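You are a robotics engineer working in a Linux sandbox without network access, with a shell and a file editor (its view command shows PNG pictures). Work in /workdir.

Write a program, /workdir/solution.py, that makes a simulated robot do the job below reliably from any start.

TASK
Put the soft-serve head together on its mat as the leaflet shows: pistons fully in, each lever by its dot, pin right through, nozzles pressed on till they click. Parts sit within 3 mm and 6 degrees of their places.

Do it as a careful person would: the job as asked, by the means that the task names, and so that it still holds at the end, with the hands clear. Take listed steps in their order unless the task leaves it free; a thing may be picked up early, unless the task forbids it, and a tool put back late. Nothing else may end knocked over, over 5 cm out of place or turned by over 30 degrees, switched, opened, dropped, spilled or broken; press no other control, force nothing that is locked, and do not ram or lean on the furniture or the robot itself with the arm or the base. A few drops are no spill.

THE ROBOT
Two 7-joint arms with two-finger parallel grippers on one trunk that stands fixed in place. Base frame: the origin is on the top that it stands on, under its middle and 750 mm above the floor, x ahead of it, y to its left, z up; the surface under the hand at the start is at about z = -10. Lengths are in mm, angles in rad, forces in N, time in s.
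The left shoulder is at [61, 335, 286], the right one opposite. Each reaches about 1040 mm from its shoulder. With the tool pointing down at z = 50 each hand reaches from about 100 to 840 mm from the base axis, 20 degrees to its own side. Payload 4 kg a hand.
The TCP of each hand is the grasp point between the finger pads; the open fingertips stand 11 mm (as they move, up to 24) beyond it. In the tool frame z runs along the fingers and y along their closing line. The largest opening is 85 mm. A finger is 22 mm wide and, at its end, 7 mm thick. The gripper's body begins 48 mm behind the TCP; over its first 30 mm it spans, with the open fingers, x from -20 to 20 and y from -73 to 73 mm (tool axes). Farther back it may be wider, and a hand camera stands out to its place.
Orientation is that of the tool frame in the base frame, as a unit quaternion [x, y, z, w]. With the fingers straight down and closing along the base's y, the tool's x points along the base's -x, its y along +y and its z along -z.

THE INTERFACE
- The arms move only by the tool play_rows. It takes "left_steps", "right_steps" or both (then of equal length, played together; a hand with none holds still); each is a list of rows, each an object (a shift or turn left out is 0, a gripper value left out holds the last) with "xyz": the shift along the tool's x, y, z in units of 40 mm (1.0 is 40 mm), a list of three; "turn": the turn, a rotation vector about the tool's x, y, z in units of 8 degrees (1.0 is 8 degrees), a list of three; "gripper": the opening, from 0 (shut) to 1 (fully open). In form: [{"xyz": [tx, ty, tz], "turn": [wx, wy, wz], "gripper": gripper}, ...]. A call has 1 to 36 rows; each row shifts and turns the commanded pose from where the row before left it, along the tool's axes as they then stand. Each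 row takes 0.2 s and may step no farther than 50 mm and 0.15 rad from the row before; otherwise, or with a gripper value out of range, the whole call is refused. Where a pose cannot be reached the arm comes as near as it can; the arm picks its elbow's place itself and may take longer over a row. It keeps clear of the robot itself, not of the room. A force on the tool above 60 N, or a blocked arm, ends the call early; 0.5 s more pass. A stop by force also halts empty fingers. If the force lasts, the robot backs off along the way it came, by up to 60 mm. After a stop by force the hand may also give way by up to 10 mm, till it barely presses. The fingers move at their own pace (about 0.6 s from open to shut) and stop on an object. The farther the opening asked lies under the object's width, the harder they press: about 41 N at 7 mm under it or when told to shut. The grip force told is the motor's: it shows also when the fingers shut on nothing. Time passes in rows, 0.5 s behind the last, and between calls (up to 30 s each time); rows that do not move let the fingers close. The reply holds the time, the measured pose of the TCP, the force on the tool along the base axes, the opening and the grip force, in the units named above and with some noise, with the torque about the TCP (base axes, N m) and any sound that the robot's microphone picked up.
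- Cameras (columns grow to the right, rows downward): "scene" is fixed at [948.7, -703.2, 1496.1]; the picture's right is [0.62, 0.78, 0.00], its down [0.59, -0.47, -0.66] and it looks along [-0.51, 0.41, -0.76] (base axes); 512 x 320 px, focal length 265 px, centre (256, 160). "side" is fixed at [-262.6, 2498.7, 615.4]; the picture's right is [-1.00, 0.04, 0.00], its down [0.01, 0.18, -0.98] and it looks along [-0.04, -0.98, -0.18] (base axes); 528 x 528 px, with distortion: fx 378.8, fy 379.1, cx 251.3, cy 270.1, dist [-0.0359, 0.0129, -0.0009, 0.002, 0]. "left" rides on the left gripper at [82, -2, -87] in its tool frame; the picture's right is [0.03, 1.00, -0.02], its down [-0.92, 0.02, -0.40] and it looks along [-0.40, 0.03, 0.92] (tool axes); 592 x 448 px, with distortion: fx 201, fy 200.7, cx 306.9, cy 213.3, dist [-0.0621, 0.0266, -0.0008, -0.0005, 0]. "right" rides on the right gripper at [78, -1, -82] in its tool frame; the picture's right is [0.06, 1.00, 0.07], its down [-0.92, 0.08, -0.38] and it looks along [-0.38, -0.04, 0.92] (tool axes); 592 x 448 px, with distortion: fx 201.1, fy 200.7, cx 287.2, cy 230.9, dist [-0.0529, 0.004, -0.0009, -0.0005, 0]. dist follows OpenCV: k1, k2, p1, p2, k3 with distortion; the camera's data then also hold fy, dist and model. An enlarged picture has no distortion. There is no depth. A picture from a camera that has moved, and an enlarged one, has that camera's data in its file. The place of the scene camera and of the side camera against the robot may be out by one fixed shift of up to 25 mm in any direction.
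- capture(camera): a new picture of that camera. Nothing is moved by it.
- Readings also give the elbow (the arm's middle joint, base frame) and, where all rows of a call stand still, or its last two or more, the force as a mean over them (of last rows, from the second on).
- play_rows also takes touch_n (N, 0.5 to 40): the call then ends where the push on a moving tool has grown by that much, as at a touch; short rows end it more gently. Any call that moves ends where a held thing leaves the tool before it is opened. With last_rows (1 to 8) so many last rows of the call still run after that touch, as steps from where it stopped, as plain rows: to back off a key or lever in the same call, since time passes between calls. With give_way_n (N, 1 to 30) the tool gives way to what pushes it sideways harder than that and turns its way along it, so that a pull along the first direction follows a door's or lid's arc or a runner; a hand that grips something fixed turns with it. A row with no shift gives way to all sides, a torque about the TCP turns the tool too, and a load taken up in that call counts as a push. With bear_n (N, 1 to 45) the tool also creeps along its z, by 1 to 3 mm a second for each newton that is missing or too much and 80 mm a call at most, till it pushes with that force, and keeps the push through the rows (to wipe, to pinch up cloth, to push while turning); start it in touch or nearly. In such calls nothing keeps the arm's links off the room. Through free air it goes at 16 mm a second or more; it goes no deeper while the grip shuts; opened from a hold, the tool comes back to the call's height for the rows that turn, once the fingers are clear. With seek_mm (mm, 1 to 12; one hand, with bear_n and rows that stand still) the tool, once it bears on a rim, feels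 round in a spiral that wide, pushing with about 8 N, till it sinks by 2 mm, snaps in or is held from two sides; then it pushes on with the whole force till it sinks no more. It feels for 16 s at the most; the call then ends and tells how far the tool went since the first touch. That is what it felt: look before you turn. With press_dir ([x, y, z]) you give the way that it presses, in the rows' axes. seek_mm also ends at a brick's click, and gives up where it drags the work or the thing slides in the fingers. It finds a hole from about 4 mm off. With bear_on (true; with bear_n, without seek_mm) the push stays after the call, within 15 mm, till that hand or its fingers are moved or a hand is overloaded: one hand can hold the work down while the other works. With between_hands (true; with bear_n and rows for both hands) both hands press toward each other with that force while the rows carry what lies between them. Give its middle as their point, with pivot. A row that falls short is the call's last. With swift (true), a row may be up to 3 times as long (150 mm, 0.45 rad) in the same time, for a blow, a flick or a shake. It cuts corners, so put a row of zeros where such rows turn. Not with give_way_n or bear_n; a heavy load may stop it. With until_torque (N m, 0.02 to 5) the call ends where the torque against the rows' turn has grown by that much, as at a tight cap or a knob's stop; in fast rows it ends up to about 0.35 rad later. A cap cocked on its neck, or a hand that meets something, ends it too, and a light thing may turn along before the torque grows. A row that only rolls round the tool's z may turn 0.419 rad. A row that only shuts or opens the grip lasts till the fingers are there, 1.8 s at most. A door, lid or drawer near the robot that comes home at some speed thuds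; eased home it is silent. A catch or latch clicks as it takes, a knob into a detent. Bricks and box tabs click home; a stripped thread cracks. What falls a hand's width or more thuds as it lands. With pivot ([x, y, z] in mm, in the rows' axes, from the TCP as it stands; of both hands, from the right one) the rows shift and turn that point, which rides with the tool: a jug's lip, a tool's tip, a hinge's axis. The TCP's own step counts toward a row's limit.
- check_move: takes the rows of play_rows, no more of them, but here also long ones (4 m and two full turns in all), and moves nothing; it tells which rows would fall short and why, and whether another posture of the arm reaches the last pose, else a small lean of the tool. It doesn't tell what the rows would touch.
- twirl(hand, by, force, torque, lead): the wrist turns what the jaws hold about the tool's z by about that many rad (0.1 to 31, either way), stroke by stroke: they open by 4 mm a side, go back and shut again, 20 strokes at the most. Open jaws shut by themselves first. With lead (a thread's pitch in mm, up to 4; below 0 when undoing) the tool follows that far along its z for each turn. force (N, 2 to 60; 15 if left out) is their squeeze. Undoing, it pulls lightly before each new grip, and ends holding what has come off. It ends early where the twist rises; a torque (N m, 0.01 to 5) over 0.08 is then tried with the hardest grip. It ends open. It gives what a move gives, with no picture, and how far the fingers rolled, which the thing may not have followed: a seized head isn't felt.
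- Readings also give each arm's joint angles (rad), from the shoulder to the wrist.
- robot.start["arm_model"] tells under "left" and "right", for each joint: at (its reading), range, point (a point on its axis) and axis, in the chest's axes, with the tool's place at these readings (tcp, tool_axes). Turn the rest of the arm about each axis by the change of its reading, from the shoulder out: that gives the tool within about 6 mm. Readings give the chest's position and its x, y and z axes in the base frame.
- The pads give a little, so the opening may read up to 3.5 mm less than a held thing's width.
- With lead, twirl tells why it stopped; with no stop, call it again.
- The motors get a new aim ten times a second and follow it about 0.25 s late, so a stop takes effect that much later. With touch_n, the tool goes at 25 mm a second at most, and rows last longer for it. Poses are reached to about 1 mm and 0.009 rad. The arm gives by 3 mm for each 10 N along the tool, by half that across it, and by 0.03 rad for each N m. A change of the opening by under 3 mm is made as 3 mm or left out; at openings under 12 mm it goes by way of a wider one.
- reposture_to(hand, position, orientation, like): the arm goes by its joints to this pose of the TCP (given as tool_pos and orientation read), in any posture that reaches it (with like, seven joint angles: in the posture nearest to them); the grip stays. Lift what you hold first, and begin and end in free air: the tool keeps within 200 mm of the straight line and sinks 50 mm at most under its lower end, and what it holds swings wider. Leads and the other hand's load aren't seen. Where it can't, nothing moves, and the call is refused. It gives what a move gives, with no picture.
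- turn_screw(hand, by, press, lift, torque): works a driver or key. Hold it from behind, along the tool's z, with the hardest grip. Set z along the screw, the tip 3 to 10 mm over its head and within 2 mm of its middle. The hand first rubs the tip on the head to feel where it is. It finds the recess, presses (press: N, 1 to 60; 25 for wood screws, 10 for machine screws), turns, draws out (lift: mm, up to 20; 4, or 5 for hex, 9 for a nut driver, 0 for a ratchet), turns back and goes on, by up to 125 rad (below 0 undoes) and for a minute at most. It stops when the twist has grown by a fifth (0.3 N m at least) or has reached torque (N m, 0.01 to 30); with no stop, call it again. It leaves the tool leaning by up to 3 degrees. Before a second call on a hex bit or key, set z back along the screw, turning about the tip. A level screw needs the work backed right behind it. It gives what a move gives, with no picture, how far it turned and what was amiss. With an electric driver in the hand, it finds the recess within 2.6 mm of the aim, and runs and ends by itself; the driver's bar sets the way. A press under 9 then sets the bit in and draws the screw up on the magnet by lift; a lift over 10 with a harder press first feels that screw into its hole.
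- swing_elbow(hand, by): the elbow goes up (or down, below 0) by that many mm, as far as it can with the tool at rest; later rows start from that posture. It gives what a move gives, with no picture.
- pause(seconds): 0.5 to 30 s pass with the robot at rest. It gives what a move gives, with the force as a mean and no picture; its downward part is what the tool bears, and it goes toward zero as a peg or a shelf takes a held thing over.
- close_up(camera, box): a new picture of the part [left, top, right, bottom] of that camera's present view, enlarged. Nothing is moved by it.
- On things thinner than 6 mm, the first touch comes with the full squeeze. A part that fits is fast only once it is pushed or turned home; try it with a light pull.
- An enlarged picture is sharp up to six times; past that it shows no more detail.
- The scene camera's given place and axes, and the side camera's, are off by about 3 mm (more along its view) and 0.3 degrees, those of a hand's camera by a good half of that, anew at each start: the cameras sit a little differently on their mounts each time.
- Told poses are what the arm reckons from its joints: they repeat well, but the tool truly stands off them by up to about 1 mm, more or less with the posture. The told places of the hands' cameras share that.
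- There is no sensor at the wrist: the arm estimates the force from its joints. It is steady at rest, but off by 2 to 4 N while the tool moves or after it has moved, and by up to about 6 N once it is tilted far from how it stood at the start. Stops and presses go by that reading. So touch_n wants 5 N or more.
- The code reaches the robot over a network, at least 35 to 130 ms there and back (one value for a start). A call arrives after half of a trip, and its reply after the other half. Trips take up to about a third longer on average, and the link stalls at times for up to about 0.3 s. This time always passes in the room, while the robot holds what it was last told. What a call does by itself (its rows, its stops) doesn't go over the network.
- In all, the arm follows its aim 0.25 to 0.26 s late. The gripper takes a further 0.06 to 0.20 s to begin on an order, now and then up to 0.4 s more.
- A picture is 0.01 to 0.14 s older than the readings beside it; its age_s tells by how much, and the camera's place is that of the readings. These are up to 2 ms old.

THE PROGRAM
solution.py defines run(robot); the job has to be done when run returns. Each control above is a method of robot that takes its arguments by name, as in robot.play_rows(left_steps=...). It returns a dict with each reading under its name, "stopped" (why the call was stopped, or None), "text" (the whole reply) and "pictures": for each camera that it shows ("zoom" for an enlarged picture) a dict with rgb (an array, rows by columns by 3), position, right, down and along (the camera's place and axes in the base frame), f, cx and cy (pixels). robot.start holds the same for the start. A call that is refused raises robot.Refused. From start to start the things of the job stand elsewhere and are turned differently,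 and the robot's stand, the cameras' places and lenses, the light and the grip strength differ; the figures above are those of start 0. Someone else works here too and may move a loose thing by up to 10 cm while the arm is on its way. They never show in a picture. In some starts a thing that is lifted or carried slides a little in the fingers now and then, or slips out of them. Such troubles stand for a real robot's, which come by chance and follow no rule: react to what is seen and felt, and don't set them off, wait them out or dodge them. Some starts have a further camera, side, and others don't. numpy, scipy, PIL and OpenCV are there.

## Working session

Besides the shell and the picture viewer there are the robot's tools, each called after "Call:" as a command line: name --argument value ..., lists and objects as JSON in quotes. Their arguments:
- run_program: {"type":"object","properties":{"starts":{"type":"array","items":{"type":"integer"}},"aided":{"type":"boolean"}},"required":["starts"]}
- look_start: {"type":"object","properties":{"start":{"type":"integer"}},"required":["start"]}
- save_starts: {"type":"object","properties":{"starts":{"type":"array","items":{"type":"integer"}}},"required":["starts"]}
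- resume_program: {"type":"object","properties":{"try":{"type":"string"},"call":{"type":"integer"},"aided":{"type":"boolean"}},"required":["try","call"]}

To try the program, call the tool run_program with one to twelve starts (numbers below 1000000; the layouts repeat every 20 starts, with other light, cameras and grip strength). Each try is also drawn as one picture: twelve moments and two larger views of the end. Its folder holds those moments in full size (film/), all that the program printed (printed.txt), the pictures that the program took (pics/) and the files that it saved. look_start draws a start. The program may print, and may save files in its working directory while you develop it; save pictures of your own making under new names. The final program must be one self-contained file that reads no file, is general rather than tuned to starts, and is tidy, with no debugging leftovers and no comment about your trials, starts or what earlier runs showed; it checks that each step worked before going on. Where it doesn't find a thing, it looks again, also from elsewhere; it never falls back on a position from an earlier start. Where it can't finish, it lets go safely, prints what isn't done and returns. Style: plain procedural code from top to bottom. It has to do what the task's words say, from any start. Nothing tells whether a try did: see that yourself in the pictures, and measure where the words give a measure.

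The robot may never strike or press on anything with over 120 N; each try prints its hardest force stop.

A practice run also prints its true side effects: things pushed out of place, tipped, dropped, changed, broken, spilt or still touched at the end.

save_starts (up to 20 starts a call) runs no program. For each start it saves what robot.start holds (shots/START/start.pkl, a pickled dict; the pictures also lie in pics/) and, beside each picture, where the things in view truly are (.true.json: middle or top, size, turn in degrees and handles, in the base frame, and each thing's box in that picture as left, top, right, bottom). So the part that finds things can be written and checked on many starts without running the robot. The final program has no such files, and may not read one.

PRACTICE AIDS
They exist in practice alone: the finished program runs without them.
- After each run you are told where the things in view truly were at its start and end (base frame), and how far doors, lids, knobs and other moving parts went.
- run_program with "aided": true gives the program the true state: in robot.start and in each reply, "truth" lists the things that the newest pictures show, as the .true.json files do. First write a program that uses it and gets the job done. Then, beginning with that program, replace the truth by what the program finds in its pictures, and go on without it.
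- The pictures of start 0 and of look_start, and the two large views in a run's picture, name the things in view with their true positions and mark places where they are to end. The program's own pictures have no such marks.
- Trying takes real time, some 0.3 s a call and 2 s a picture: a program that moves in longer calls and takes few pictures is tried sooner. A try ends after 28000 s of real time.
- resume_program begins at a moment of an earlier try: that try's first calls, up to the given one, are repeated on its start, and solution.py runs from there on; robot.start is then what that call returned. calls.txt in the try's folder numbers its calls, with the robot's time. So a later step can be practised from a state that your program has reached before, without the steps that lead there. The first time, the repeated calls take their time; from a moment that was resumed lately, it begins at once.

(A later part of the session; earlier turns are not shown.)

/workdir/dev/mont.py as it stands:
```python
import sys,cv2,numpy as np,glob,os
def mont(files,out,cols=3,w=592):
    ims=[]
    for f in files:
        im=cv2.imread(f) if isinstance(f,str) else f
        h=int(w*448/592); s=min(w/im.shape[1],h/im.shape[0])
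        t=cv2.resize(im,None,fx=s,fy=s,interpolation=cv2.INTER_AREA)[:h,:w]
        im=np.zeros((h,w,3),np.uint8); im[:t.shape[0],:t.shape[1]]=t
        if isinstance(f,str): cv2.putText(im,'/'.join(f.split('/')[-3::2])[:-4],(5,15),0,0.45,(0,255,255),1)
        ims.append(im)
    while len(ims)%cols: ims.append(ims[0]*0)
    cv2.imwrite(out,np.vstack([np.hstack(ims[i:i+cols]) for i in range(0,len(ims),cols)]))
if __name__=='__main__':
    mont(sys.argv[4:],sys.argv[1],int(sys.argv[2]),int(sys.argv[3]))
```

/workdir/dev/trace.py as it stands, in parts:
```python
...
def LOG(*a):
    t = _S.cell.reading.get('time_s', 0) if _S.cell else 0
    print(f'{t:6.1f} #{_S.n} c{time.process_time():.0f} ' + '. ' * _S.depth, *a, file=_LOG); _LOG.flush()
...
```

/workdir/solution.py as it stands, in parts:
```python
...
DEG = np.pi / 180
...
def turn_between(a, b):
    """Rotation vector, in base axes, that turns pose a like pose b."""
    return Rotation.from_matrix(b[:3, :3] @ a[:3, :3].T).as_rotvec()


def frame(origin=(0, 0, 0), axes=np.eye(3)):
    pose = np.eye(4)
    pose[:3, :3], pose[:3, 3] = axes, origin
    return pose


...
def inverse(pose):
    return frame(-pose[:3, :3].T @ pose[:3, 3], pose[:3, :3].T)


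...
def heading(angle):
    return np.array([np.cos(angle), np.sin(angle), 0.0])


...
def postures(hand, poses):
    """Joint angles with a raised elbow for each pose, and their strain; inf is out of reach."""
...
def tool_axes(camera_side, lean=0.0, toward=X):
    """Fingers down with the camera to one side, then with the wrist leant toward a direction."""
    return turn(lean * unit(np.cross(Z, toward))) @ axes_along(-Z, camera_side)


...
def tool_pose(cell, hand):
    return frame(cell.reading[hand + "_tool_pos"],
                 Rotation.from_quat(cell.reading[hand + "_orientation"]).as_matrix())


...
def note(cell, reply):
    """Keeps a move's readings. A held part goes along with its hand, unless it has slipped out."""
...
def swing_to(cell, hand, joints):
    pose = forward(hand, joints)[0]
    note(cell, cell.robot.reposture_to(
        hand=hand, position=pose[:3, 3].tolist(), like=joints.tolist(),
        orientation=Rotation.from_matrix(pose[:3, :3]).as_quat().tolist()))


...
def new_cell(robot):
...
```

```bash
cd /workdir && cat dev/trace.py dev/x3.py dev/ds.py; cat runs/012_start9/log.txt | cut -c1-200 | grep -v "watch\|find_level\|stand_aside" | head -150
```

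```text
# ======== development tracing
import pickle, time, traceback
np.set_printoptions(precision=2, suppress=True, linewidth=200)
_LOG = open('log.txt', 'w'); _S = Record(depth=0, cell=None, n=0, truth={}, k=0)
def LOG(*a):
    t = _S.cell.reading.get('time_s', 0) if _S.cell else 0
    print(f'{t:6.1f} #{_S.n} c{time.process_time():.0f} ' + '. ' * _S.depth, *a, file=_LOG); _LOG.flush()
def _fmt(a):
    if isinstance(a, Record):
        if hasattr(a, 'robot'): return ''
        if hasattr(a, 'kind'): return name_of(a)
        if hasattr(a, 'rgb'): return 'view'
        return '{' + ' '.join(f'{k}={_fmt(v)}' for k, v in vars(a).items()) + '}'
    if isinstance(a, np.ndarray):
        return f'<{np.round(a[:3,3],1)} z{a[:3,2]} x{a[:3,0]}>' if a.shape == (4, 4) else str(a) if a.size < 8 else f'arr{a.shape}'
    if isinstance(a, (list, tuple)): return '[' + ' '.join(map(_fmt, a)) + ']' if len(a) < 4 else f'list{len(a)}'
    return f'{a:.2f}' if isinstance(a, float) else str(a)
def _wrap(name, enter=True, after=None):
    if name not in globals(): return
    f = globals()[name]
    def g(*a, **k):
        if enter: LOG(name, *[_fmt(x) for x in a], k or '')
        _S.depth += 1
        try: r = f(*a, **k)
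        finally: _S.depth -= 1
        if after: after(r, *a, **k)
        elif not enter or r is not None: LOG(name, *([] if enter else [_fmt(x) for x in a[:3]]), '->', _fmt(r))
        return r
    globals()[name] = g
def _terr(t):
    n = {'pin': 'pivot pin', 'nozzle': 'star nozzle', 'stopper': 'air bleed stopper', 'block': 'dispenser block'}.get(t.kind, name_of(t))
    if t.pose is None or n not in _S.truth: return ''
    c = middle(t.form, t.pose); return 'err' + str(min((c - x for x in _S.truth[n]), key=norm))
def _draw(tag, views, thing):
    if thing.pose is None: return
    for i, view in enumerate(views):
        im = getattr(view, 'im', None)
        if im is None: im = view.im = view.rgb[:, :, ::-1].copy()
        P, D, W = outline(thing.form, thing.pose, view.pose[:3, 3]); P = P[W > 0]
        for p in project(view, P[visible(view, P, [(thing.form, thing.pose)])]):
            cv2.circle(im, tuple(int(x) for x in np.round(p * 16)), 12, (255, 0, 255) if thing.seat is not None else (255, 128, 0), -1, cv2.LINE_AA, 4)
        cv2.imwrite(f'o{view.n:04d}.jpg', im, [cv2.IMWRITE_JPEG_QUALITY, 80])
def _rel(cell, t):
    if t.seat is None or t.pose is None: return ''
    r = inverse(seat_pose(cell, t)) @ t.pose
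    return f'seat{r[:3,3]} tilt{r[:2,2]/DEG}' + (f' roll{r[1,0]/DEG:.1f}' if t.kind == 'lever' else '') if norm(r[:2, 3]) < 25 else ''
def _follow(r, cell, t, views, guesses, hold):
    LOG('follow', name_of(t), r, f'{t.score:.2f}', [v.n for v in views], len(guesses), 'moved', middle(t.form, t.pose) - middle(t.form, guesses[len(guesses) // 2 if len(guesses) < 100 else 0]),
        f'{norm(turn_between(guesses[0], t.pose))/DEG:.1f}deg', _terr(t), _rel(cell, t)); _draw('f', views, t)
def _recognise(r, cell, t, ss):
    if getattr(t, 'score', None) is not None:
        LOG('recognise', name_of(t), f'{t.score:.2f}', [s.view.n for s in ss], _fmt(t.pose), _terr(t)); _draw('r', [s.view for s in ss], t); t.score = None
def _glide(r, cell, hand, goal, *a, **k):
    x = {k: v for k, v in cell.reading.items() if not k.startswith(('left_', 'right_', 'chest', 'text', 'truth', 'pictures', 'time', 'left joints', 'right joints', 'head')) and v is not None}
    if k or x: LOG('glide', hand, a, k, 'off', tool_pose(cell, hand)[:3, 3] - goal[:3, 3], 'F', np.array(cell.reading[hand + '_wrist_force']), x or '')
def _view(v, *a): v.n = _S.n
def _cell(c, robot): _S.cell = c; c.robot = _Robot(robot)
class _Robot:
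    def __init__(s, r): s.r = r; s.start = r.start; s.Refused = r.Refused
    def __getattr__(s, k):
        def g(**kw):
            try: r = getattr(s.r, k)(**kw)
            except s.Refused as e: _S.n += 1; LOG('REFUSED', k, str(e)[:200]); raise
            _S.n += 1
            for n in {t['name'] for t in r.get('truth') or []}: _S.truth[n] = [np.array(t['centre']) for t in r['truth'] if t['name'] == n]
            snd = {a: b for a, b in r.items() if 'sound' in a.lower() and b}
            if snd or (r.get('stopped') and k != 'play_rows'): LOG('HEARD', k, snd, r.get('stopped'))
            return r
        return g
for _n in 'search find_part pick_up hand_over lay_down aim stand_aside let_go press_home brace insert fit_part recover'.split(): _wrap(_n)
for _n in 'best_pick find_level watch close_on shortfall'.split(): _wrap(_n, False)
_wrap('follow', False, _follow); _wrap('recognise', False, _recognise); _wrap('glide', False, _glide); _wrap('hand_view', False, _view); _wrap('new_cell', False, _cell)
_wrap('grab', False, lambda r, c, h, p, t: LOG('grab', h, p.width)); _wrap('lose', False, lambda r, p, w: LOG('LOSE', r))
_wrap('survey_block', False, lambda r, c: LOG('block', _fmt(c.block.pose), f'{c.block.scale*166:.1f} {c.block.score:.2f}', _terr(c.block), c.mount))
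def run(robot):
    cell = new_cell(robot); rise_to_overview(cell); survey_block(cell); survey_parts(cell)
    LOG('missing', [name_of(p) for p in missing(cell.things)])
    for part in (cell.parts[1], cell.parts[4], cell.parts[6], cell.parts[9], cell.parts[11]):
        try:
            if part.kind == 'pin': part.seat = part.seat
            hand, placing = fetch(cell, part); other = OTHER[hand]; LOG(_fmt(placing))
            S = lambda out: advanced(seat_pose(cell, part) @ placing.roll, out) @ inverse(part.in_hand)
            full = STROKE[part.kind] * part.scale + STANDOFF
            watchers = []; br = None
            make_way(cell, hand, [S(0), S(full), shifted(S(full), 40 * Z)])
            reach(cell, hand, shifted(S(full + 6), 30 * Z)); glide(cell, hand, S(full + 2))
            if part.kind in ('piston', 'nozzle'):
                face = cell.block.pose @ frame(part.scale * np.array((0, -48 if part.kind == 'piston' else 64, 24)), axes_along(-part.seat[:3, 2], X))
                br = best_push(cell, other, face, 0, [], [(gripper_shape(45), S(o)) for o in (0, full)] + [(gripper_shape(45), advanced(S(0), -50))]); LOG('brace', _fmt(br))
                set_gap(cell, other, 0); reach(cell, other, shifted(br, 35 * Z + 12 * face[:3, 2])); glide(cell, other, shifted(br, 5 * face[:3, 2])); settle(cell, other, shifted(br, 0.5 * face[:3, 2]))
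            elif watch(cell, other, apply(part.pose, 5 * Z), unit(SIDE[other] * cell.block.pose[:3, 1] + 0.8 * Z), 260): watchers = [other]
            aim(cell, hand, part, placing, watchers)
            f0 = force_on(cell, hand); A = seat_pose(cell, part)[:3, :3]; g0 = np.array(cell.reading[other + '_wrist_force'])
            outs = {'piston': [55, 30, 10, 5, 2, 0, -2, -4, -6, -8], 'nozzle': [10, 7, 4, 2, 0, -2, -4, -6, -8, -10, -12], 'stopper': [15, 10, 6, 3, 0, -2, -4, -6, -8], 'lever': [16, 10, 4, 0, -2, -4],
                    'pin': [140, 125, 110, 88, 75, 60, 30, 10, 5, 2, 0, -2, -4]}[part.kind]
            for o in outs:
                if placing.short and o < placing.short: break
                glide(cell, hand, S(o), 20); f = (np.array(cell.reading[hand + '_wrist_force']) - f0) @ A
                LOG('out', o, _rel(cell, part), 'F', f, 'other', (np.array(cell.reading[other + '_wrist_force']) - g0) @ A, finger_gap(cell, hand))
                if norm(f) > 42: break
            v = look_at(cell, hand, skin_of(part), 30); follow_block(cell, v); follow(cell, part, [v], [advanced(part.pose, d) for d in range(-9, 10, 3)], CLOSE)
            glide(cell, hand, shifted(tool_pose(cell, hand), A[:, 2] * max(0, f[2]) * 0.25), 20)
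            let_go(cell, hand, part.width + 12)
            if br is not None: glide(cell, other, shifted(br, 50 * Z + 25 * face[:3, 2]))
            set_gap(cell, hand, 60)
            v = look_at(cell, hand, skin_of(part), 30); follow_block(cell, v); follow(cell, part, [v], [advanced(part.pose, d) for d in range(-9, 10, 3)], CLOSE)
            part.seated = placing.short == 0
        except Setback as e:
            LOG('SETBACK', e); print(e)
            for h in HANDS:
                if cell.held[h]: lay_down(cell, h, part)
import sys,pickle,glob,time; sys.path.insert(0,'/workdir/dev')
for f in sorted(glob.glob('/workdir/src/[1-6]*.py')): exec(compile(open(f).read(),f,'exec'))
from mont import mont
np.set_printoptions(precision=2,suppress=True,linewidth=170)
DS=[0,2,3,7,9,10,11,13,14,15,19,37]
def load(s):
    d=pickle.load(open(f'/workdir/runs/011_start{s}/out.pkl','rb'))
    for l in d['log']: l['pic']['rgb']=cv2.imdecode(l['pic']['rgb'],1)
    return d
def V(l,mount=None):
    c=Record(reading=l['reading'],mount=mount or {h:np.zeros(6) for h in HANDS})
    return hand_view(c,l['hand'],l['pic'])
def draw(view,items,im=None,r=14):
    if im is None: im=view.rgb[:,:,::-1].copy()
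    for form,pose in items:
        P,D,W=outline(form,pose,view.pose[:3,3]);P=P[W>0];D=D[W>0];W=W[W>0]
        k=visible(view,P,items)
        for p,w in zip(project(view,P[k]),W[k]):
            cv2.circle(im,tuple(int(x) for x in np.round(p*16)),r,(255,0,255) if w>.5 else (255,128,0),-1,cv2.LINE_AA,4)
    return im
  51.7 #21 c9  block <[553.8 -91.   -0.6] z[-0.  0.  1.] x[1.   0.06 0.  ]> 172.5 0.71 err[ 1.12 -0.26 -1.39] {'left': array([ 0.73,  1.84, -0.59,  0.  , -0.  ,  0.  ]), 'right': array([ 0.41, -1.03, 
  51.7 #21 c9  search  list5 [567.1  200.21  -0.57] 
  67.1 #32 c13 .  recognise piston 0.77 [24, 32] <[522.1 279.4  21. ] z[-0.33 -0.94 -0.  ] x[ 0.11 -0.04  0.99]> err[ 0.07  0.24 -1.09]
  67.1 #33 c15 .  recognise piston 0.79 [25, 33] <[595.6 253.9  21.2] z[-0.33 -0.94  0.  ] x[ 0. -0.  1.]> err[ 0.53  0.77 -0.81]
  67.1 #34 c17 .  recognise piston 0.75 [26, 34] <[669.  228.4  21.3] z[-0.33 -0.94 -0.  ] x[ 0.01 -0.    1.  ]> err[ 0.95  0.28 -0.74]
  67.1 #35 c19 .  recognise pin 0.39 [29, 35] <[531.  342.1  21.1] z[ 0.94 -0.33  0.  ] x[0.02 0.05 1.  ]> err[ 0.52  1.18 -0.78]
  67.1 #35 c19  search  list9 [ 600.32 -378.84   -0.57] 
  85.0 #51 c22 .  recognise nozzle 0.64 [39, 51] <[ 577.3 -291.6   23.8] z[ 0.18 -0.98  0.02] x[-0.11 -0.01  0.99]> err[ 0.51 -0.32  0.03]
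  85.0 #52 c23 .  recognise nozzle 0.63 [40, 52] <[ 503.1 -305.    23.7] z[ 0.05 -1.    0.02] x[-0.04  0.01  1.  ]> err[ 0.7   0.02 -0.07]
  85.0 #53 c24 .  recognise nozzle 0.69 [38, 53] <[ 653.8 -277.6   23.8] z[ 0.18 -0.98  0.02] x[-0.    0.02  1.  ]> err[ 0.95 -0.36  0.01]
  85.0 #54 c26 .  recognise stopper 0.61 [43, 54] <[ 503.  -429.1    4.6] z[-0.  0.  1.] x[ 0.86 -0.52  0.  ]> err[ 0.88 -0.04 -0.28]
  85.0 #55 c27 .  recognise stopper 0.53 [44, 55] <[ 635.4 -322.8   13.3] z[ 0.5  -0.87 -0.01] x[-0.09 -0.06  0.99]> err[ 0.41 -0.58  0.09]
  85.0 #56 c32 .  recognise brown lever 0.55 [46, 56] <[ 547.6 -370.8   13.5] z[ 0.44 -0.9   0.01] x[-0.08 -0.04 -1.  ]> err[ 0.38  0.28 -0.02]
  85.0 #57 c37 .  recognise yellow lever 0.52 [47, 57] <[ 726.  -431.7   19. ] z[-0.39  0.92 -0.07] x[-0.92 -0.39 -0.01]> err[ 0.99 -0.54  0.25]
  85.0 #58 c42 .  recognise pink lever 0.61 [48, 58] <[ 632.  -388.4   13.8] z[-0.46  0.89  0.  ] x[0.09 0.05 0.99]> err[ 0.5  -0.31  0.09]
  85.0 #58 c42  missing []
  85.0 #58 c42  pick_up  piston 
  85.0 #58 c42 .  best_pick  piston -> {hand=right tool=<[20.5  0.  97. ] z[-0.97  0.   -0.26] x[ 0.26  0.   -0.97]> width=22.87 opening=38.87}
 116.9 #63 c42 .  follow piston True 0.79 [63] 9 moved [-0.33 -0.38  0.82] 0.2deg err[0.2  0.38 0.01] 
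 120.3 #66 c42 . .  glide right (25,) {'touch_n': 12} off [-0.73 -0.27 -1.19] F [-0.1  1.7 -0.7] 
 121.5 #67 c42 .  close_on  right piston -> True
 121.5 #67 c42 .  grab right 22.4
 122.9 #68 c42  pick_up -> right
 122.9 #69 c42  follow piston True 0.74 [69] 1 moved [0.34 0.88 0.12] 0.5deg err[ 0.26 -0.22  0.48] 
 122.9 #69 c42  {roll=<[0. 0. 0.] z[0. 0. 1.] x[-0. -1.  0.]> short=0.00}
 134.4 #72 c42  brace <[ 548.2 -160.    40.9] z[ 0.45  0.37 -0.81] x[ 0.22 -0.93 -0.3 ]>
 135.8 #73 c43  SETBACK the left hand finds no free way
 135.8 #73 c43  lay_down  right piston 
 142.5 #76 c43 .  glide right (20,) {'touch_n': 6} off [ 0.79 -1.17  0.32] F [-2.6 -1.1 -2.8] 
 142.5 #76 c43 .  let_go  right 34.40 
 144.8 #78 c43 .  LOSE the piston was laid down
 144.8 #78 c43  pick_up  nozzle 
 144.8 #78 c43 .  best_pick  nozzle -> {hand=right tool=<[20.7  0.  13.5] z[-1.  0. -0.] x[-0.  0.  1.]> width=31.18 opening=47.18}
 152.1 #82 c44 .  follow nozzle True 0.73 [82] 9 moved [ 0.19 -0.01 -0.51] 0.8deg err[ 0.89  0.01 -0.58] 
 155.8 #85 c44 . .  glide right (25,) {'touch_n': 12} off [0.52 0.09 0.38] F [-0.7 -1.9 -0.9] 
 157.5 #86 c44 .  close_on  right nozzle -> True
 157.5 #86 c44 .  grab right 30.1
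 159.0 #87 c44  pick_up -> right
 159.0 #88 c44  follow nozzle True 0.66 [88] 1 moved [ 0.51 -0.15 -0.32] 1.0deg err[ 0.53 -0.74  0.19] 
 159.0 #88 c44  {roll=<[0. 0. 0.] z[0. 0. 1.] x[0. 1. 0.]> short=0.00}
 162.1 #90 c44  brace <[549.1 -10.4  46.9] z[ 0.01 -0.14 -0.99] x[-0.06  0.99 -0.14]>
 173.6 #97 c44  aim  right nozzle {roll=<[0. 0. 0.] z[0. 0. 1.] x[0. 1. 0.]> short=0.00} [] 
 173.6 #98 c44 .  follow block True 0.77 [98] 25 moved [-0.27 -0.18  0.56] 0.1deg err[ 0.84 -0.44 -0.83] 
 173.6 #98 c44 .  follow nozzle True 0.63 [98] 1 moved [ 0.28  0.77 -0.39] 0.1deg err[ 0.69  0.48 -0.54] seat[ 0.34 -0.5  18.06] tilt[-0.29  0.09]
 177.1 #103 c44 .  follow block True 0.77 [103] 25 moved [ 0.12 -0.17  0.16] 0.0deg err[ 0.96 -0.61 -0.67] 
 177.1 #103 c44 .  follow nozzle True 0.64 [103] 1 moved [ 0.13 -0.   -0.28] 0.2deg err[ 0.91  0.69 -0.63] seat[-0.6   0.23 16.63] tilt[0.35 0.27]
 182.8 #109 c44  out 10 seat[ 0.19 -0.17 10.11] tilt[ 0.03 -0.13] F [ 0.82 -0.7   1.35] other [-0.1  -0.1  -0.01] 30.1
 183.6 #110 c44  out 7 seat[-1.3  -0.93  7.72] tilt[0.03 0.11] F [-0.85 -1.5   2.56] other [-0.2   0.1  -0.01] 30.1
 184.4 #111 c44  out 4 seat[-0.14 -0.97  6.5 ] tilt[-0.46  0.68] F [ 0.19 -2.6   5.42] other [-0.1  -0.1  -0.01] 30.1
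 185.4 #112 c44  out 2 seat[ 0.35 -0.89  1.04] tilt[ 0.19 -0.05] F [ 1.85 -5.    6.02] other [-0.21  0.    0.09] 30.1
 186.2 #113 c44  out 0 seat[ 0.31  0.11 -0.07] tilt[ 0.19 -0.05] F [ 1.52 -4.    4.8 ] other [-0.11 -0.1   0.09] 30.1
 187.0 #114 c44  out -2 seat[-0.07  0.15 -3.86] tilt[ 0.11 -0.19] F [ 1.21 -4.1   1.67] other [-0.11 -0.    0.09] 30.1
 187.8 #115 c44  out -4 seat[-0.27  1.09 -3.93] tilt[-0.38 -0.37] F [-1.41 -4.    1.92] other [-0.21  0.    0.09] 30.1
 188.6 #116 c44  out -6 seat[ 0.38 -0.09 -4.12] tilt[0.19 0.36] F [-1.41 -1.9   3.52] other [-0.11 -0.    0.09] 30.1
 189.4 #117 c44  out -8 seat[ 0.46 -0.45 -7.68] tilt[-0.13  0.19] F [ 2.08 -3.7   3.93] other [-0.01  0.1   0.1 ] 30.1
 190.2 #118 c44  out -10 seat[ 0.29 -0.05 -9.79] tilt[-0.13  0.19] F [ 0.59 -5.4   3.64] other [-0.11  0.1   0.09] 30.1
 191.0 #119 c44  out -12 seat[ -0.13   0.59 -12.94] tilt[ 0.35 -0.37] F [ 1.26 -2.6   2.48] other [-0.11 -0.    0.09] 30.1
 191.0 #120 c44  follow block False 0.11 [120] 25 moved [0. 0. 0.] 0.0deg err[  2.96 -20.61  -0.67] 
 191.0 #120 c44  follow nozzle True 0.46 [120] 7 moved [-0.06 -0.1  -0.12] 0.2deg err[ 1.6   0.14 -1.52] seat[ -0.24   0.47 -12.84] tilt[ 0.57 -0.37]
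 192.1 #121 c44  let_go  right 42.10 
 197.5 #126 c45  follow block False 0.09 [126] 25 moved [0. 0. 0.] 0.0deg err[  2.96 -19.61  -0.67] 
 197.5 #126 c45  follow nozzle True 0.51 [126] 7 moved [-0.54 -1.2  -0.46] 0.3deg err[1.12 0.04 0.24] seat[ -0.7    0.27 -11.77] tilt[ 0.19 -0.58]
 197.5 #126 c45  pick_up  stopper 
 197.5 #126 c45 .  best_pick  stopper -> {hand=right tool=<[ 0.   0.  44.6] z[ 0.  0. -1.] x[ 0.26 -0.97  0.  ]> width=16.63 opening=32.63}
 201.5 #129 c45 .  follow stopper True 0.64 [129] 9 moved [-0.   -0.64  0.58] 0.4deg err[ 0.88 -0.69  0.3 ] 
 205.1 #132 c45 . .  glide right (25,) {'touch_n': 12} off [-0.25  0.47  0.64] F [-2.1 -0.3 -0.6] 
 206.3 #133 c45 .  close_on  right stopper -> True
 206.3 #133 c45 .  grab right 16.4
 207.7 #134 c45  pick_up -> right
 207.7 #135 c45  follow stopper True 0.59 [135] 1 moved [ 0.03 -0.06 -0.78] 1.1deg err[ 0.37 -0.59 -0.04] 
 207.7 #135 c45  {roll=<[0. 0. 0.] z[0. 0. 1.] x[ 0.71 -0.71  0.  ]> short=9.35}
 221.5 #139 c45  aim  right stopper {roll=<[0. 0. 0.] z[0. 0. 1.] x[ 0.71 -0.71  0.  ]> short=9.35} [left] 
 221.5 #141 c45 .  follow block False 0.13 [140] 25 moved [0. 0. 0.] 0.0deg err[  2.96 -19.61  -0.67] 
 221.5 #141 c45  SETBACK the block is no longer where it stood
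 221.5 #141 c45  lay_down  right stopper 
 224.1 #143 c46 .  REFUSED reposture_to it found no way there; nothing moved
 248.4 #147 c46 .  glide right (20,) {'touch_n': 6} off [-0.73 -0.18  1.53] F [-2.9 -2.8  2.6] {'stopped': "stopped in row 9 (right hand): the force on the tool changed by as much as was asked; the co
 248.4 #147 c46 .  let_go  right 28.40 
 250.7 #149 c46 .  LOSE the stopper was laid down
 250.7 #149 c46  pick_up  yellow lever 
 250.7 #149 c47 .  best_pick  yellow lever -> {hand=right tool=<[ 0.  15.5 41.6] z[-0. -1. -0.] x[ 0.  0. -1.]> width=17.67 opening=33.67}
 266.9 #154 c47 .  follow yellow lever True 0.66 [154] 9 moved [ 0.15 -0.35  0.19] 1.2deg err[ 1.13 -0.9   0.44] 
 270.5 #157 c47 . .  glide right (25,) {'touch_n': 12} off [-0.26  0.08 -1.28] F [-1.5 -2.5 -0.4] 
 271.9 #158 c47 .  close_on  right yellow lever -> True
 271.9 #158 c47 .  grab right 17.1
 273.4 #159 c47  pick_up -> right
 273.4 #160 c47  follow yellow lever True 0.58 [160] 1 moved [ 0.05 -0.59  0.1 ] 1.0deg err[ 0.98 -1.3   0.62] 
 273.4 #160 c47  hand_over  right yellow lever 
 284.9 #166 c48 .  follow yellow lever True 0.68 [166] 1 moved [0.33 0.26 0.07] 0.7deg err[ 1.09 -1.2  -1.04] 
 287.3 #168 c48 . .  glide left (25,) {'touch_n': 12} off [-0.05 -0.1   0.64] F [-0.1 -4.2  0.4] 
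 288.5 #169 c48 .  close_on  left yellow lever -> True
 288.5 #169 c48 .  grab left 17.5
 288.5 #169 c48 .  let_go  right 31.10 
 290.9 #171 c48  hand_over -> left
 290.9 #172 c48  follow yellow lever True 0.61 [172] 1 moved [-0.44 -0.8  -0.56] 1.0deg err[ 0.84 -1.81 -1.16] 
 290.9 #172 c48  {roll=<[0. 0. 0.] z[0. 0. 1.] x[1. 0. 0.]> short=0.00}
 295.8 #175 c48  REFUSED reposture_to it found no way there; nothing moved
 296.8 #177 c48  REFUSED reposture_to it found no way there; nothing moved
 296.8 #177 c48  SETBACK the left hand finds no free way
 296.8 #177 c48  lay_down  left yellow lever 
 307.1 #180 c49 .  glide left (20,) {'touch_n': 6} off [ 1.89  1.29 11.6 ] F [-1.  -2.9  1.5] {'stopped': 'stopped in row 9 (left hand): the arm was blocked (hand on something outside); the commanded 
 307.1 #180 c49 .  let_go  left 29.50 
 309.7 #182 c49 . .  glide left () {} off [-1.01 -5.72  2.75] F [-0.1 -1.9  0.5] {'stopped': 'stopped in row 3 (left hand): the arm was blocked; the commanded pose is now the measured one', 'the left 
 309.7 #182 c49 .  LOSE the yellow lever was laid down
 309.7 #182 c49  pick_up  pin 
 309.7 #182 c49 .  best_pick  pin -> {hand=left tool=<[18.5  0.  64.4] z[-1.  0. -0.] x[ 0.  0. -1.]> width=5.82 opening=21.82}
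 327.2 #187 c49 .  follow pin True 0.50 [187] 9 moved [ 0.07 -0.2   0.16] 0.4deg err[ 0.59  0.98 -0.62] 
 329.6 #189 c49 . .  glide left () {} off [-0.14  0.56 -0.63] F [ 1.7 -1.1  0.1] {'hardest press of base, trunk or arm so far': '68 N', 'stops so far': 2}
 330.8 #190 c49 . .  glide left (25,) {'touch_n': 12} off [-0.45  0.19  0.65] F [-0.5 -1.1  0.3] {'hardest press of base, trunk or arm so far': '68 N', 'stops so far': 2}
 332.2 #191 c49 .  close_on  left pin -> True
 332.2 #191 c49 .  grab left 5.9
 333.6 #192 c49 .  glide left (80,) {} off [-0.4 -0.1 -0.5] F [ 0.8 -0.1  1.1] {'hardest press of base, trunk or arm so far': '68 N', 'stops so far': 2}
 333.6 #192 c49  pick_up -> left
 333.6 #193 c49  follow pin True 0.48 [193] 1 moved [-0.55  0.27 -0.17] 0.5deg err[ 0.56  1.15 -0.64] 
 333.6 #193 c49  {roll=<[0. 0. 0.] z[0. 0. 1.] x[0.26 0.97 0.  ]> short=114.34}
 351.4 #196 c49  glide left () {} off [-0.14  0.35 -0.33] F [ 0.5 -2.4 -0.3] {'hardest press of base, trunk or arm so far': '68 N', 'stops so far': 2}
 353.9 #197 c49  aim  left pin {roll=<[0. 0. 0.] z[0. 0. 1.] x[0.26 0.97 0.  ]> short=114.34} [right] 
 353.9 #199 c50 .  follow block False 0.13 [198] 25 moved [0. 0. 0.] 0.0deg err[  2.96 -19.61  -0.67] 
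 353.9 #199 c50  SETBACK the block is no longer where it stood
 353.9 #199 c50  lay_down  left pin 
 369.1 #203 c50 .  glide left (20,) {'touch_n': 6} off [ 0.48  0.99 11.73] F [0.9 0.1 1.8] {'stopped': "stopped in row 9 (left hand): the force on the tool changed by as much as was asked; the command
 369.1 #203 c50 .  let_go  left 17.90 
 371.3 #205 c50 . .  glide left () {} off [-0.2  -0.03 -0.1 ] F [ 1.  -0.4 -0.7] {'hardest press of base, trunk or arm so far': '68 N', 'stops so far': 2}
 371.3 #205 c50 .  LOSE the pin was laid down
```

```bash
cd /workdir && ls runs/012_start9 | head -40; ls runs/012_start9/film; sed -n 170,184p runs/012_start9/calls.txt | cut -c1-330; grep -n "#18[02]" runs/012_start9/log.txt | cut -c1-600
```

```text
calls.txt
film
film.png
log.txt
o0024.jpg
o0025.jpg
o0026.jpg
o0029.jpg
o0032.jpg
o0033.jpg
o0034.jpg
o0035.jpg
o0038.jpg
o0039.jpg
o0040.jpg
o0043.jpg
o0044.jpg
o0046.jpg
o0047.jpg
o0048.jpg
o0051.jpg
o0052.jpg
o0053.jpg
o0054.jpg
o0055.jpg
o0056.jpg
o0057.jpg
o0058.jpg
o0063.jpg
o0069.jpg
o0082.jpg
o0088.jpg
o0098.jpg
o0103.jpg
o0120.jpg
o0126.jpg
o0129.jpg
o0135.jpg
o0140.jpg
o0154.jpg
00_0s.png
01_35s.png
02_62s.png
03_79s.png
04_97s.png
05_124s.png
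06_159s.png
07_188s.png
08_228s.png
09_280s.png
10_329s.png
11_371s.png
170 290.9 s play_rows
171 291.0 s close_up
172 294.6 s reposture_to
173 295.8 s reposture_to
174 296.8 s reposture_to
175 303.5 s reposture_to
176 304.6 s reposture_to
177 307.1 s play_rows
178 308.1 s play_rows
179 309.7 s play_rows
180 311.0 s play_rows
181 312.2 s reposture_to
182 326.1 s reposture_to
183 327.2 s reposture_to
184 327.3 s close_up
128: 307.1 #180 c49 .  glide left (20,) {'touch_n': 6} off [ 1.89  1.29 11.6 ] F [-1.  -2.9  1.5] {'stopped': 'stopped in row 9 (left hand): the arm was blocked (hand on something outside); the commanded pose is now the measured one', 'the left wrist leant on something, up to 68 N': '', 'hardest press of base, trunk or arm so far': '68 N', 'stops so far': 1, 'stopped in row 9 (left hand)': 'the arm was blocked (hand on something outside); the commanded pose is now the measured one'}
129: 307.1 #180 c49 .  let_go  left 29.50 
130: 309.7 #182 c49 . .  glide left () {} off [-1.01 -5.72  2.75] F [-0.1 -1.9  0.5] {'stopped': 'stopped in row 3 (left hand): the arm was blocked; the commanded pose is now the measured one', 'the left wrist leant on something, up to 36 N': '', 'hardest press of base, trunk or arm so far': '68 N', 'stops so far': 2, 'stopped in row 3 (left hand)': 'the arm was blocked; the commanded pose is now the measured one'}
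131: 309.7 #182 c49 .  LOSE the yellow lever was laid down
132: 309.7 #182 c49  pick_up  pin 
133: 309.7 #182 c49 .  best_pick  pin -> {hand=left tool=<[18.5  0.  64.4] z[-1.  0. -0.] x[ 0.  0. -1.]> width=5.82 opening=21.82}
```

View /workdir/runs/012_start9/film.png

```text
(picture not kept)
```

```bash
cd /workdir && cat > dev/x4.py <<'EOF'
def run(robot):
    cell = new_cell(robot); h = 'left'
    swing_to(cell, h, postures(h, [frame((560, 150, 200), tool_axes(heading(60 * DEG)))])[0][0])
    c = tool_pose(cell, h).copy(); T0 = c.copy()
    def mv(tag, rows, **k):
        nonlocal c
        r = note(cell, cell.robot.play_rows(left_steps=[{'xyz': list(np.array(x) / 40.)} for x in rows], **k))
        for x in rows: c = c @ frame(x)
        e = inverse(c) @ tool_pose(cell, h)
        LOG(tag, e[:3, 3], turn_between(np.eye(4), e) * 1000, np.array(r['left_wrist_force']))
    for i in range(4): mv('zero', [(0, 0, 0)])
    for i in range(3): mv('zero5', [(0, 0, 0)] * 5)
    for i in range(8): mv('x+.3', [(0.3, 0, 0)])
    for i in range(3): mv('zero', [(0, 0, 0)])
    for i in range(8): mv('z+2', [(0, 0, 2)])
    for i in range(2): mv('zero5', [(0, 0, 0)] * 5)
    for i in range(8): mv('z-2', [(0, 0, -2)])
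    for i in range(4):
        mv('z+20', [(0, 0, 4)] * 5); mv(' zero', [(0, 0, 0)]); mv('z-20', [(0, 0, -4)] * 5); mv(' zero', [(0, 0, 0)])
    for i in range(3):
        mv('z+20s', [(0, 0, 4)] * 5 + [(0, 0, 0)] * 4); mv('z-20s', [(0, 0, -4)] * 5 + [(0, 0, 0)] * 4)
    LOG(cell.reading['text'])
EOF
cat src/*.py dev/trace.py dev/x4.py > solution.py
```

```text
(no output)
```

Call:
run_program --starts '[1]' --aided true

```text
start 1: the program ran to its end; ended at 78 s after 59 calls; force stops 0; side effects: none; picture: runs/013_start1/film.png
truly, at the start (base frame, mm): piston middle [608.0, 169.0, 25.0], turned 161.0 degrees; piston middle [542.0, 191.0, 25.0], turned 161.0 degrees; piston middle [476.0, 213.0, 25.0], turned 161.0 degrees; pivot pin middle [573.0, 286.0, 25.0], turned -109.0 degrees; brown lever middle [445.0, -389.0, 14.0], turned -14.0 degrees; yellow lever middle [645.0, -474.0, 16.0], turned -118.0 degrees; pink lever middle [578.0, -493.0, 57.0], turned 147.0 degrees; air bleed stopper middle [471.0, -455.0, 25.0], turned 33.0 degrees; air bleed stopper middle [591.0, -421.0, 25.0], turned -22.0 degrees; star nozzle middle [652.0, -351.0, 26.0], turned -99.0 degrees; star nozzle middle [586.0, -340.0, 26.0], turned 167.0 degrees; star nozzle middle [513.0, -325.0, 26.0], turned 79.0 degrees; lever drying board middle [570.0, -399.0, 18.0], turned 77.0 degrees; soft-serve head leaflet middle [267.0, -54.0, 132.0], turned 99.0 degrees; piston drying board middle [552.0, 222.0, 13.0], turned 71.0 degrees; dispenser block middle [551.0, -119.0, 38.0], turned 1.0 degrees
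truly, at the end (base frame, mm): piston middle [608.0, 169.0, 25.0], turned 161.0 degrees; piston middle [542.0, 191.0, 25.0], turned 161.0 degrees; piston middle [476.0, 213.0, 25.0], turned 161.0 degrees; pivot pin middle [573.0, 286.0, 25.0], turned -109.0 degrees; brown lever middle [445.0, -389.0, 14.0], turned -14.0 degrees; yellow lever middle [645.0, -474.0, 16.0], turned -118.0 degrees; pink lever middle [578.0, -493.0, 57.0], turned 147.0 degrees; air bleed stopper middle [471.0, -455.0, 25.0], turned 33.0 degrees; air bleed stopper middle [591.0, -421.0, 25.0], turned -22.0 degrees; star nozzle middle [652.0, -351.0, 26.0], turned -99.0 degrees; star nozzle middle [586.0, -340.0, 26.0], turned 167.0 degrees; star nozzle middle [513.0, -325.0, 26.0], turned 79.0 degrees; piston drying board middle [552.0, 222.0, 13.0], turned 71.0 degrees; lever drying board middle [570.0, -399.0, 18.0], turned 77.0 degrees; dispenser block middle [551.0, -119.0, 38.0], turned 1.0 degrees; rubber bar mat middle [551.0, -99.0, 3.0], turned 91.0 degrees
```

```bash
cd /workdir && cat runs/013_start1/log.txt | cut -c1-150
```

```text
  12.8 #2 c0  zero [-0.05 -0.09  0.1 ] [0. 0. 0.] [ 0.8  2.3 -1.2]
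  13.6 #3 c0  zero [-0.05 -0.09  0.1 ] [0. 0. 0.] [ 1.   2.1 -1.2]
  14.3 #4 c0  zero [-0.05 -0.09  0.1 ] [0. 0. 0.] [ 1.   2.  -1.1]
  15.1 #5 c0  zero [-0.05 -0.09  0.1 ] [0. 0. 0.] [ 0.8  2.2 -1.2]
  16.7 #6 c0  zero5 [-0.05 -0.09  0.1 ] [0. 0. 0.] [ 0.9  2.1 -1.2]
  18.3 #7 c0  zero5 [-0.05 -0.09  0.1 ] [0. 0. 0.] [ 1.1  2.1 -1.1]
  19.9 #8 c0  zero5 [-0.05 -0.09  0.1 ] [0. 0. 0.] [ 0.8  2.1 -1.4]
  20.7 #9 c0  x+.3 [-0.35 -0.09  0.1 ] [0. 0. 0.] [ 0.8  2.  -1.3]
  21.4 #10 c0  x+.3 [0.39 0.12 1.1 ] [1.73 1.   0.  ] [ 0.6  1.7 -0.9]
  22.2 #11 c0  x+.3 [0.01 0.17 1.  ] [0. 0. 0.] [ 0.7  1.7 -0.6]
  23.0 #12 c0  x+.3 [-0.21  0.12  1.  ] [0. 0. 0.] [ 0.8  2.  -0.8]
  23.8 #13 c0  x+.3 [ 0.79 -0.64  1.4 ] [2.47 3.73 0.  ] [ 0.7  1.6 -0.8]
  24.6 #14 c0  x+.3 [-0.51 -0.17 -0.  ] [0. 0. 0.] [ 1.   1.1 -0.6]
  25.4 #15 c0  x+.3 [0.33 0.21 0.3 ] [0. 0. 0.] [ 0.9  1.1 -0.4]
  26.2 #16 c0  x+.3 [-0.05  0.26  0.3 ] [0. 0. 0.] [ 0.9  1.3 -0.5]
  27.0 #17 c0  zero [-0.05  0.26  0.2 ] [0. 0. 0.] [ 0.9  1.1 -0.7]
  27.7 #18 c1  zero [-0.05  0.26  0.3 ] [0. 0. 0.] [ 0.8  1.2 -0.3]
  28.5 #19 c1  zero [-0.05  0.26  0.2 ] [0. 0. 0.] [ 0.8  1.3 -0.5]
  29.3 #20 c1  z+2 [ 0.44 -0.5   0.6 ] [0. 0. 0.] [ 0.2  2.2 -0.7]
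  30.1 #21 c1  z+2 [ 0.27 -0.4   1.3 ] [1.73 1.   0.  ] [-0.3  2.  -0.7]
  30.9 #22 c1  z+2 [ 0.18 -0.35  0.4 ] [0. 0. 0.] [-0.6  2.  -1.3]
  31.7 #23 c1  z+2 [ 0.01 -0.26  0.9 ] [1.73 1.   0.  ] [-0.1  1.9 -0.6]
  32.4 #24 c1  z+2 [ 0.31 -0.55  0.9 ] [1.73 1.   0.  ] [ 0.1  1.8 -0.6]
  33.2 #25 c1  z+2 [ 0.38 -0.24  0.1 ] [1.73 1.   0.  ] [ 0.7  2.4 -0.8]
  34.0 #26 c1  z+2 [0.27 0.17 1.1 ] [1.73 1.   0.  ] [ 0.3  2.9 -1. ]
  34.8 #27 c1  z+2 [ 0.26 -0.06 -0.  ] [0. 0. 0.] [ 1.1  2.4 -0.8]
  36.5 #28 c1  zero5 [ 0.34 -0.11 -0.  ] [0. 0. 0.] [ 1.   2.5 -0.7]
  38.1 #29 c1  zero5 [ 0.34 -0.11  0.1 ] [0. 0. 0.] [ 0.9  2.4 -0.8]
  38.9 #30 c1  z-2 [ 0.48 -0.07  0.8 ] [0. 0. 0.] [ 1.   2.  -1.2]
  39.7 #31 c1  z-2 [ 0.19 -0.36  0.6 ] [0.74 2.73 0.  ] [ 0.5  2.  -1.6]
  40.5 #32 c1  z-2 [ 0.14 -0.45  0.5 ] [0.74 2.73 0.  ] [ 1.9  1.4 -2.3]
  41.2 #33 c1  z-2 [ 0.06 -0.17  0.4 ] [0.74 2.73 0.  ] [ 1.1  1.9 -3.1]
  42.0 #34 c1  z-2 [ 0.28 -0.18  0.2 ] [0.74 2.73 0.  ] [ 1.9  2.8 -3.1]
  42.8 #35 c1  z-2 [ 0.28 -0.17 -0.  ] [0.74 2.73 0.  ] [ 1.9  2.8 -3.1]
  43.6 #36 c1  z-2 [ 0.01 -0.24  0.1 ] [0. 0. 0.] [ 1.3  2.6 -2.9]
  44.4 #37 c1  z-2 [ 0.18 -0.34  0.9 ] [0. 0. 0.] [ 1.7  3.  -2.7]
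  46.0 #38 c1  z+20 [0.23 0.07 0.6 ] [1.73 1.   0.  ] [ 0.6  2.8 -1.5]
  46.8 #39 c1   zero [0.14 0.12 0.4 ] [0. 0. 0.] [ 0.7  2.7 -1.5]
  48.4 #40 c1  z-20 [ 0.47 -0.63  0.7 ] [0.74 2.73 0.  ] [ 1.3  3.6 -1. ]
  49.1 #41 c1   zero [ 0.39 -0.58  0.7 ] [0. 0. 0.] [ 1.1  3.4 -1. ]
  50.7 #42 c1  z+20 [ 0.52 -0.22  0.8 ] [1.73 1.   0.  ] [ 0.4  1.9 -2.2]
  51.5 #43 c1   zero [ 0.3 -0.2  0.5] [0. 0. 0.] [ 0.3  1.9 -2. ]
  53.1 #44 c1  z-20 [ 0.19 -0.12  0.3 ] [0. 0. 0.] [ 1.9  1.8 -3.2]
  53.9 #45 c1   zero [ 0.24 -0.03  0.5 ] [0. 0. 0.] [ 1.8  1.8 -3.2]
  55.5 #46 c1  z+20 [ 0.57 -0.13  0.9 ] [1.73 1.   0.  ] [ 2.6  3.7 -2. ]
  56.3 #47 c1   zero [ 0.38 -0.25  0.1 ] [0. 0. 0.] [ 2.5  3.4 -2. ]
  57.9 #48 c1  z-20 [ 0.47 -0.63  0.2 ] [0.74 2.73 0.  ] [ 0.3  3.6 -2.1]
  58.7 #49 c1   zero [ 0.45 -0.27  0.9 ] [1.73 1.   0.  ] [ 0.5  3.4 -2.1]
  60.3 #50 c1  z+20 [ 0.56 -0.35  0.6 ] [1.73 1.   0.  ] [ 1.3  3.8 -0.9]
  61.0 #51 c1   zero [ 0.56 -0.35  0.5 ] [0. 0. 0.] [ 1.4  3.8 -0.8]
  62.6 #52 c1  z-20 [ 0.24 -0.03  0.8 ] [0.74 2.73 0.  ] [ 1.5  2.4 -2.5]
  63.4 #53 c1   zero [ 0.24 -0.03  0.9 ] [0. 0. 0.] [ 1.6  2.3 -2.5]
  65.8 #54 c1  z+20s [ 0.57 -0.13  0.8 ] [0. 0. 0.] [0.8 2.9 0.1]
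  68.2 #55 c1  z-20s [ 0.31 -0.31  0.5 ] [0. 0. 0.] [ 0.   4.  -1.6]
  70.6 #56 c1  z+20s [ 0.35 -0.12  1.2 ] [1.73 1.   0.  ] [ 2.5  2.9 -0.7]
  73.0 #57 c1  z-20s [ 0.42 -0.13  0.9 ] [1.73 1.   0.  ] [ 1.3  1.2 -1. ]
  75.4 #58 c1  z+20s [0.31 0.02 0.7 ] [0. 0. 0.] [ 1.8  0.8 -0.4]
  77.7 #59 c1  z-20s [ 0.31 -0.31  0.7 ] [0. 0. 0.] [1.9 1.4 0.5]
  77.7 #59 c1  time_s: 77.7
left_tool_pos: [561.2, 152.2, 199.9]
left_orientation: [0.867, 0.499, 0.0, 0.001]
left_wrist_force: [1.9, 1.4, 0.5]
left_mean force: [1.95, 1.45, 0.65]
left_ft_torque: [-0.25, 0.31, -0.02]
left_finger_gap: 85.2
left_gripper_force: 0.0
left_joint angles: [0.344, 0.611, 0.009, 1.356, -0.005, 1.175, -1.381]
left_elbow: [289.0, 254.2, 631.1]
right_tool_pos: [486.3, -311.7, 295.9]
right_orientation: [0.001, 1.0, -0.001, 0.0]
right_wrist_force: [0.2, -0.2, -0.1]
right_mean force: [0.17, -0.15, -0.09]
right_ft_torque: [0.06, 0.05, 0.05]
right_finger_gap: 85.2
right_gripper_force: 0.0
right_joint angles: [-0.703, 0.578, -1.246, 1.511, 0.55, 1.445, 2.578]
right_elbow: [224.9, -483.2, 642.0]
left joints allow a turn about the tool's z of: [5.061, -2.443]
chest position: [0.0, -0.0, 285.8]
chest axes: [[1.0, 0.0, 0.0], [0.0, 1.0, 0.0], [0.0, 0.0, 1.0]]
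```

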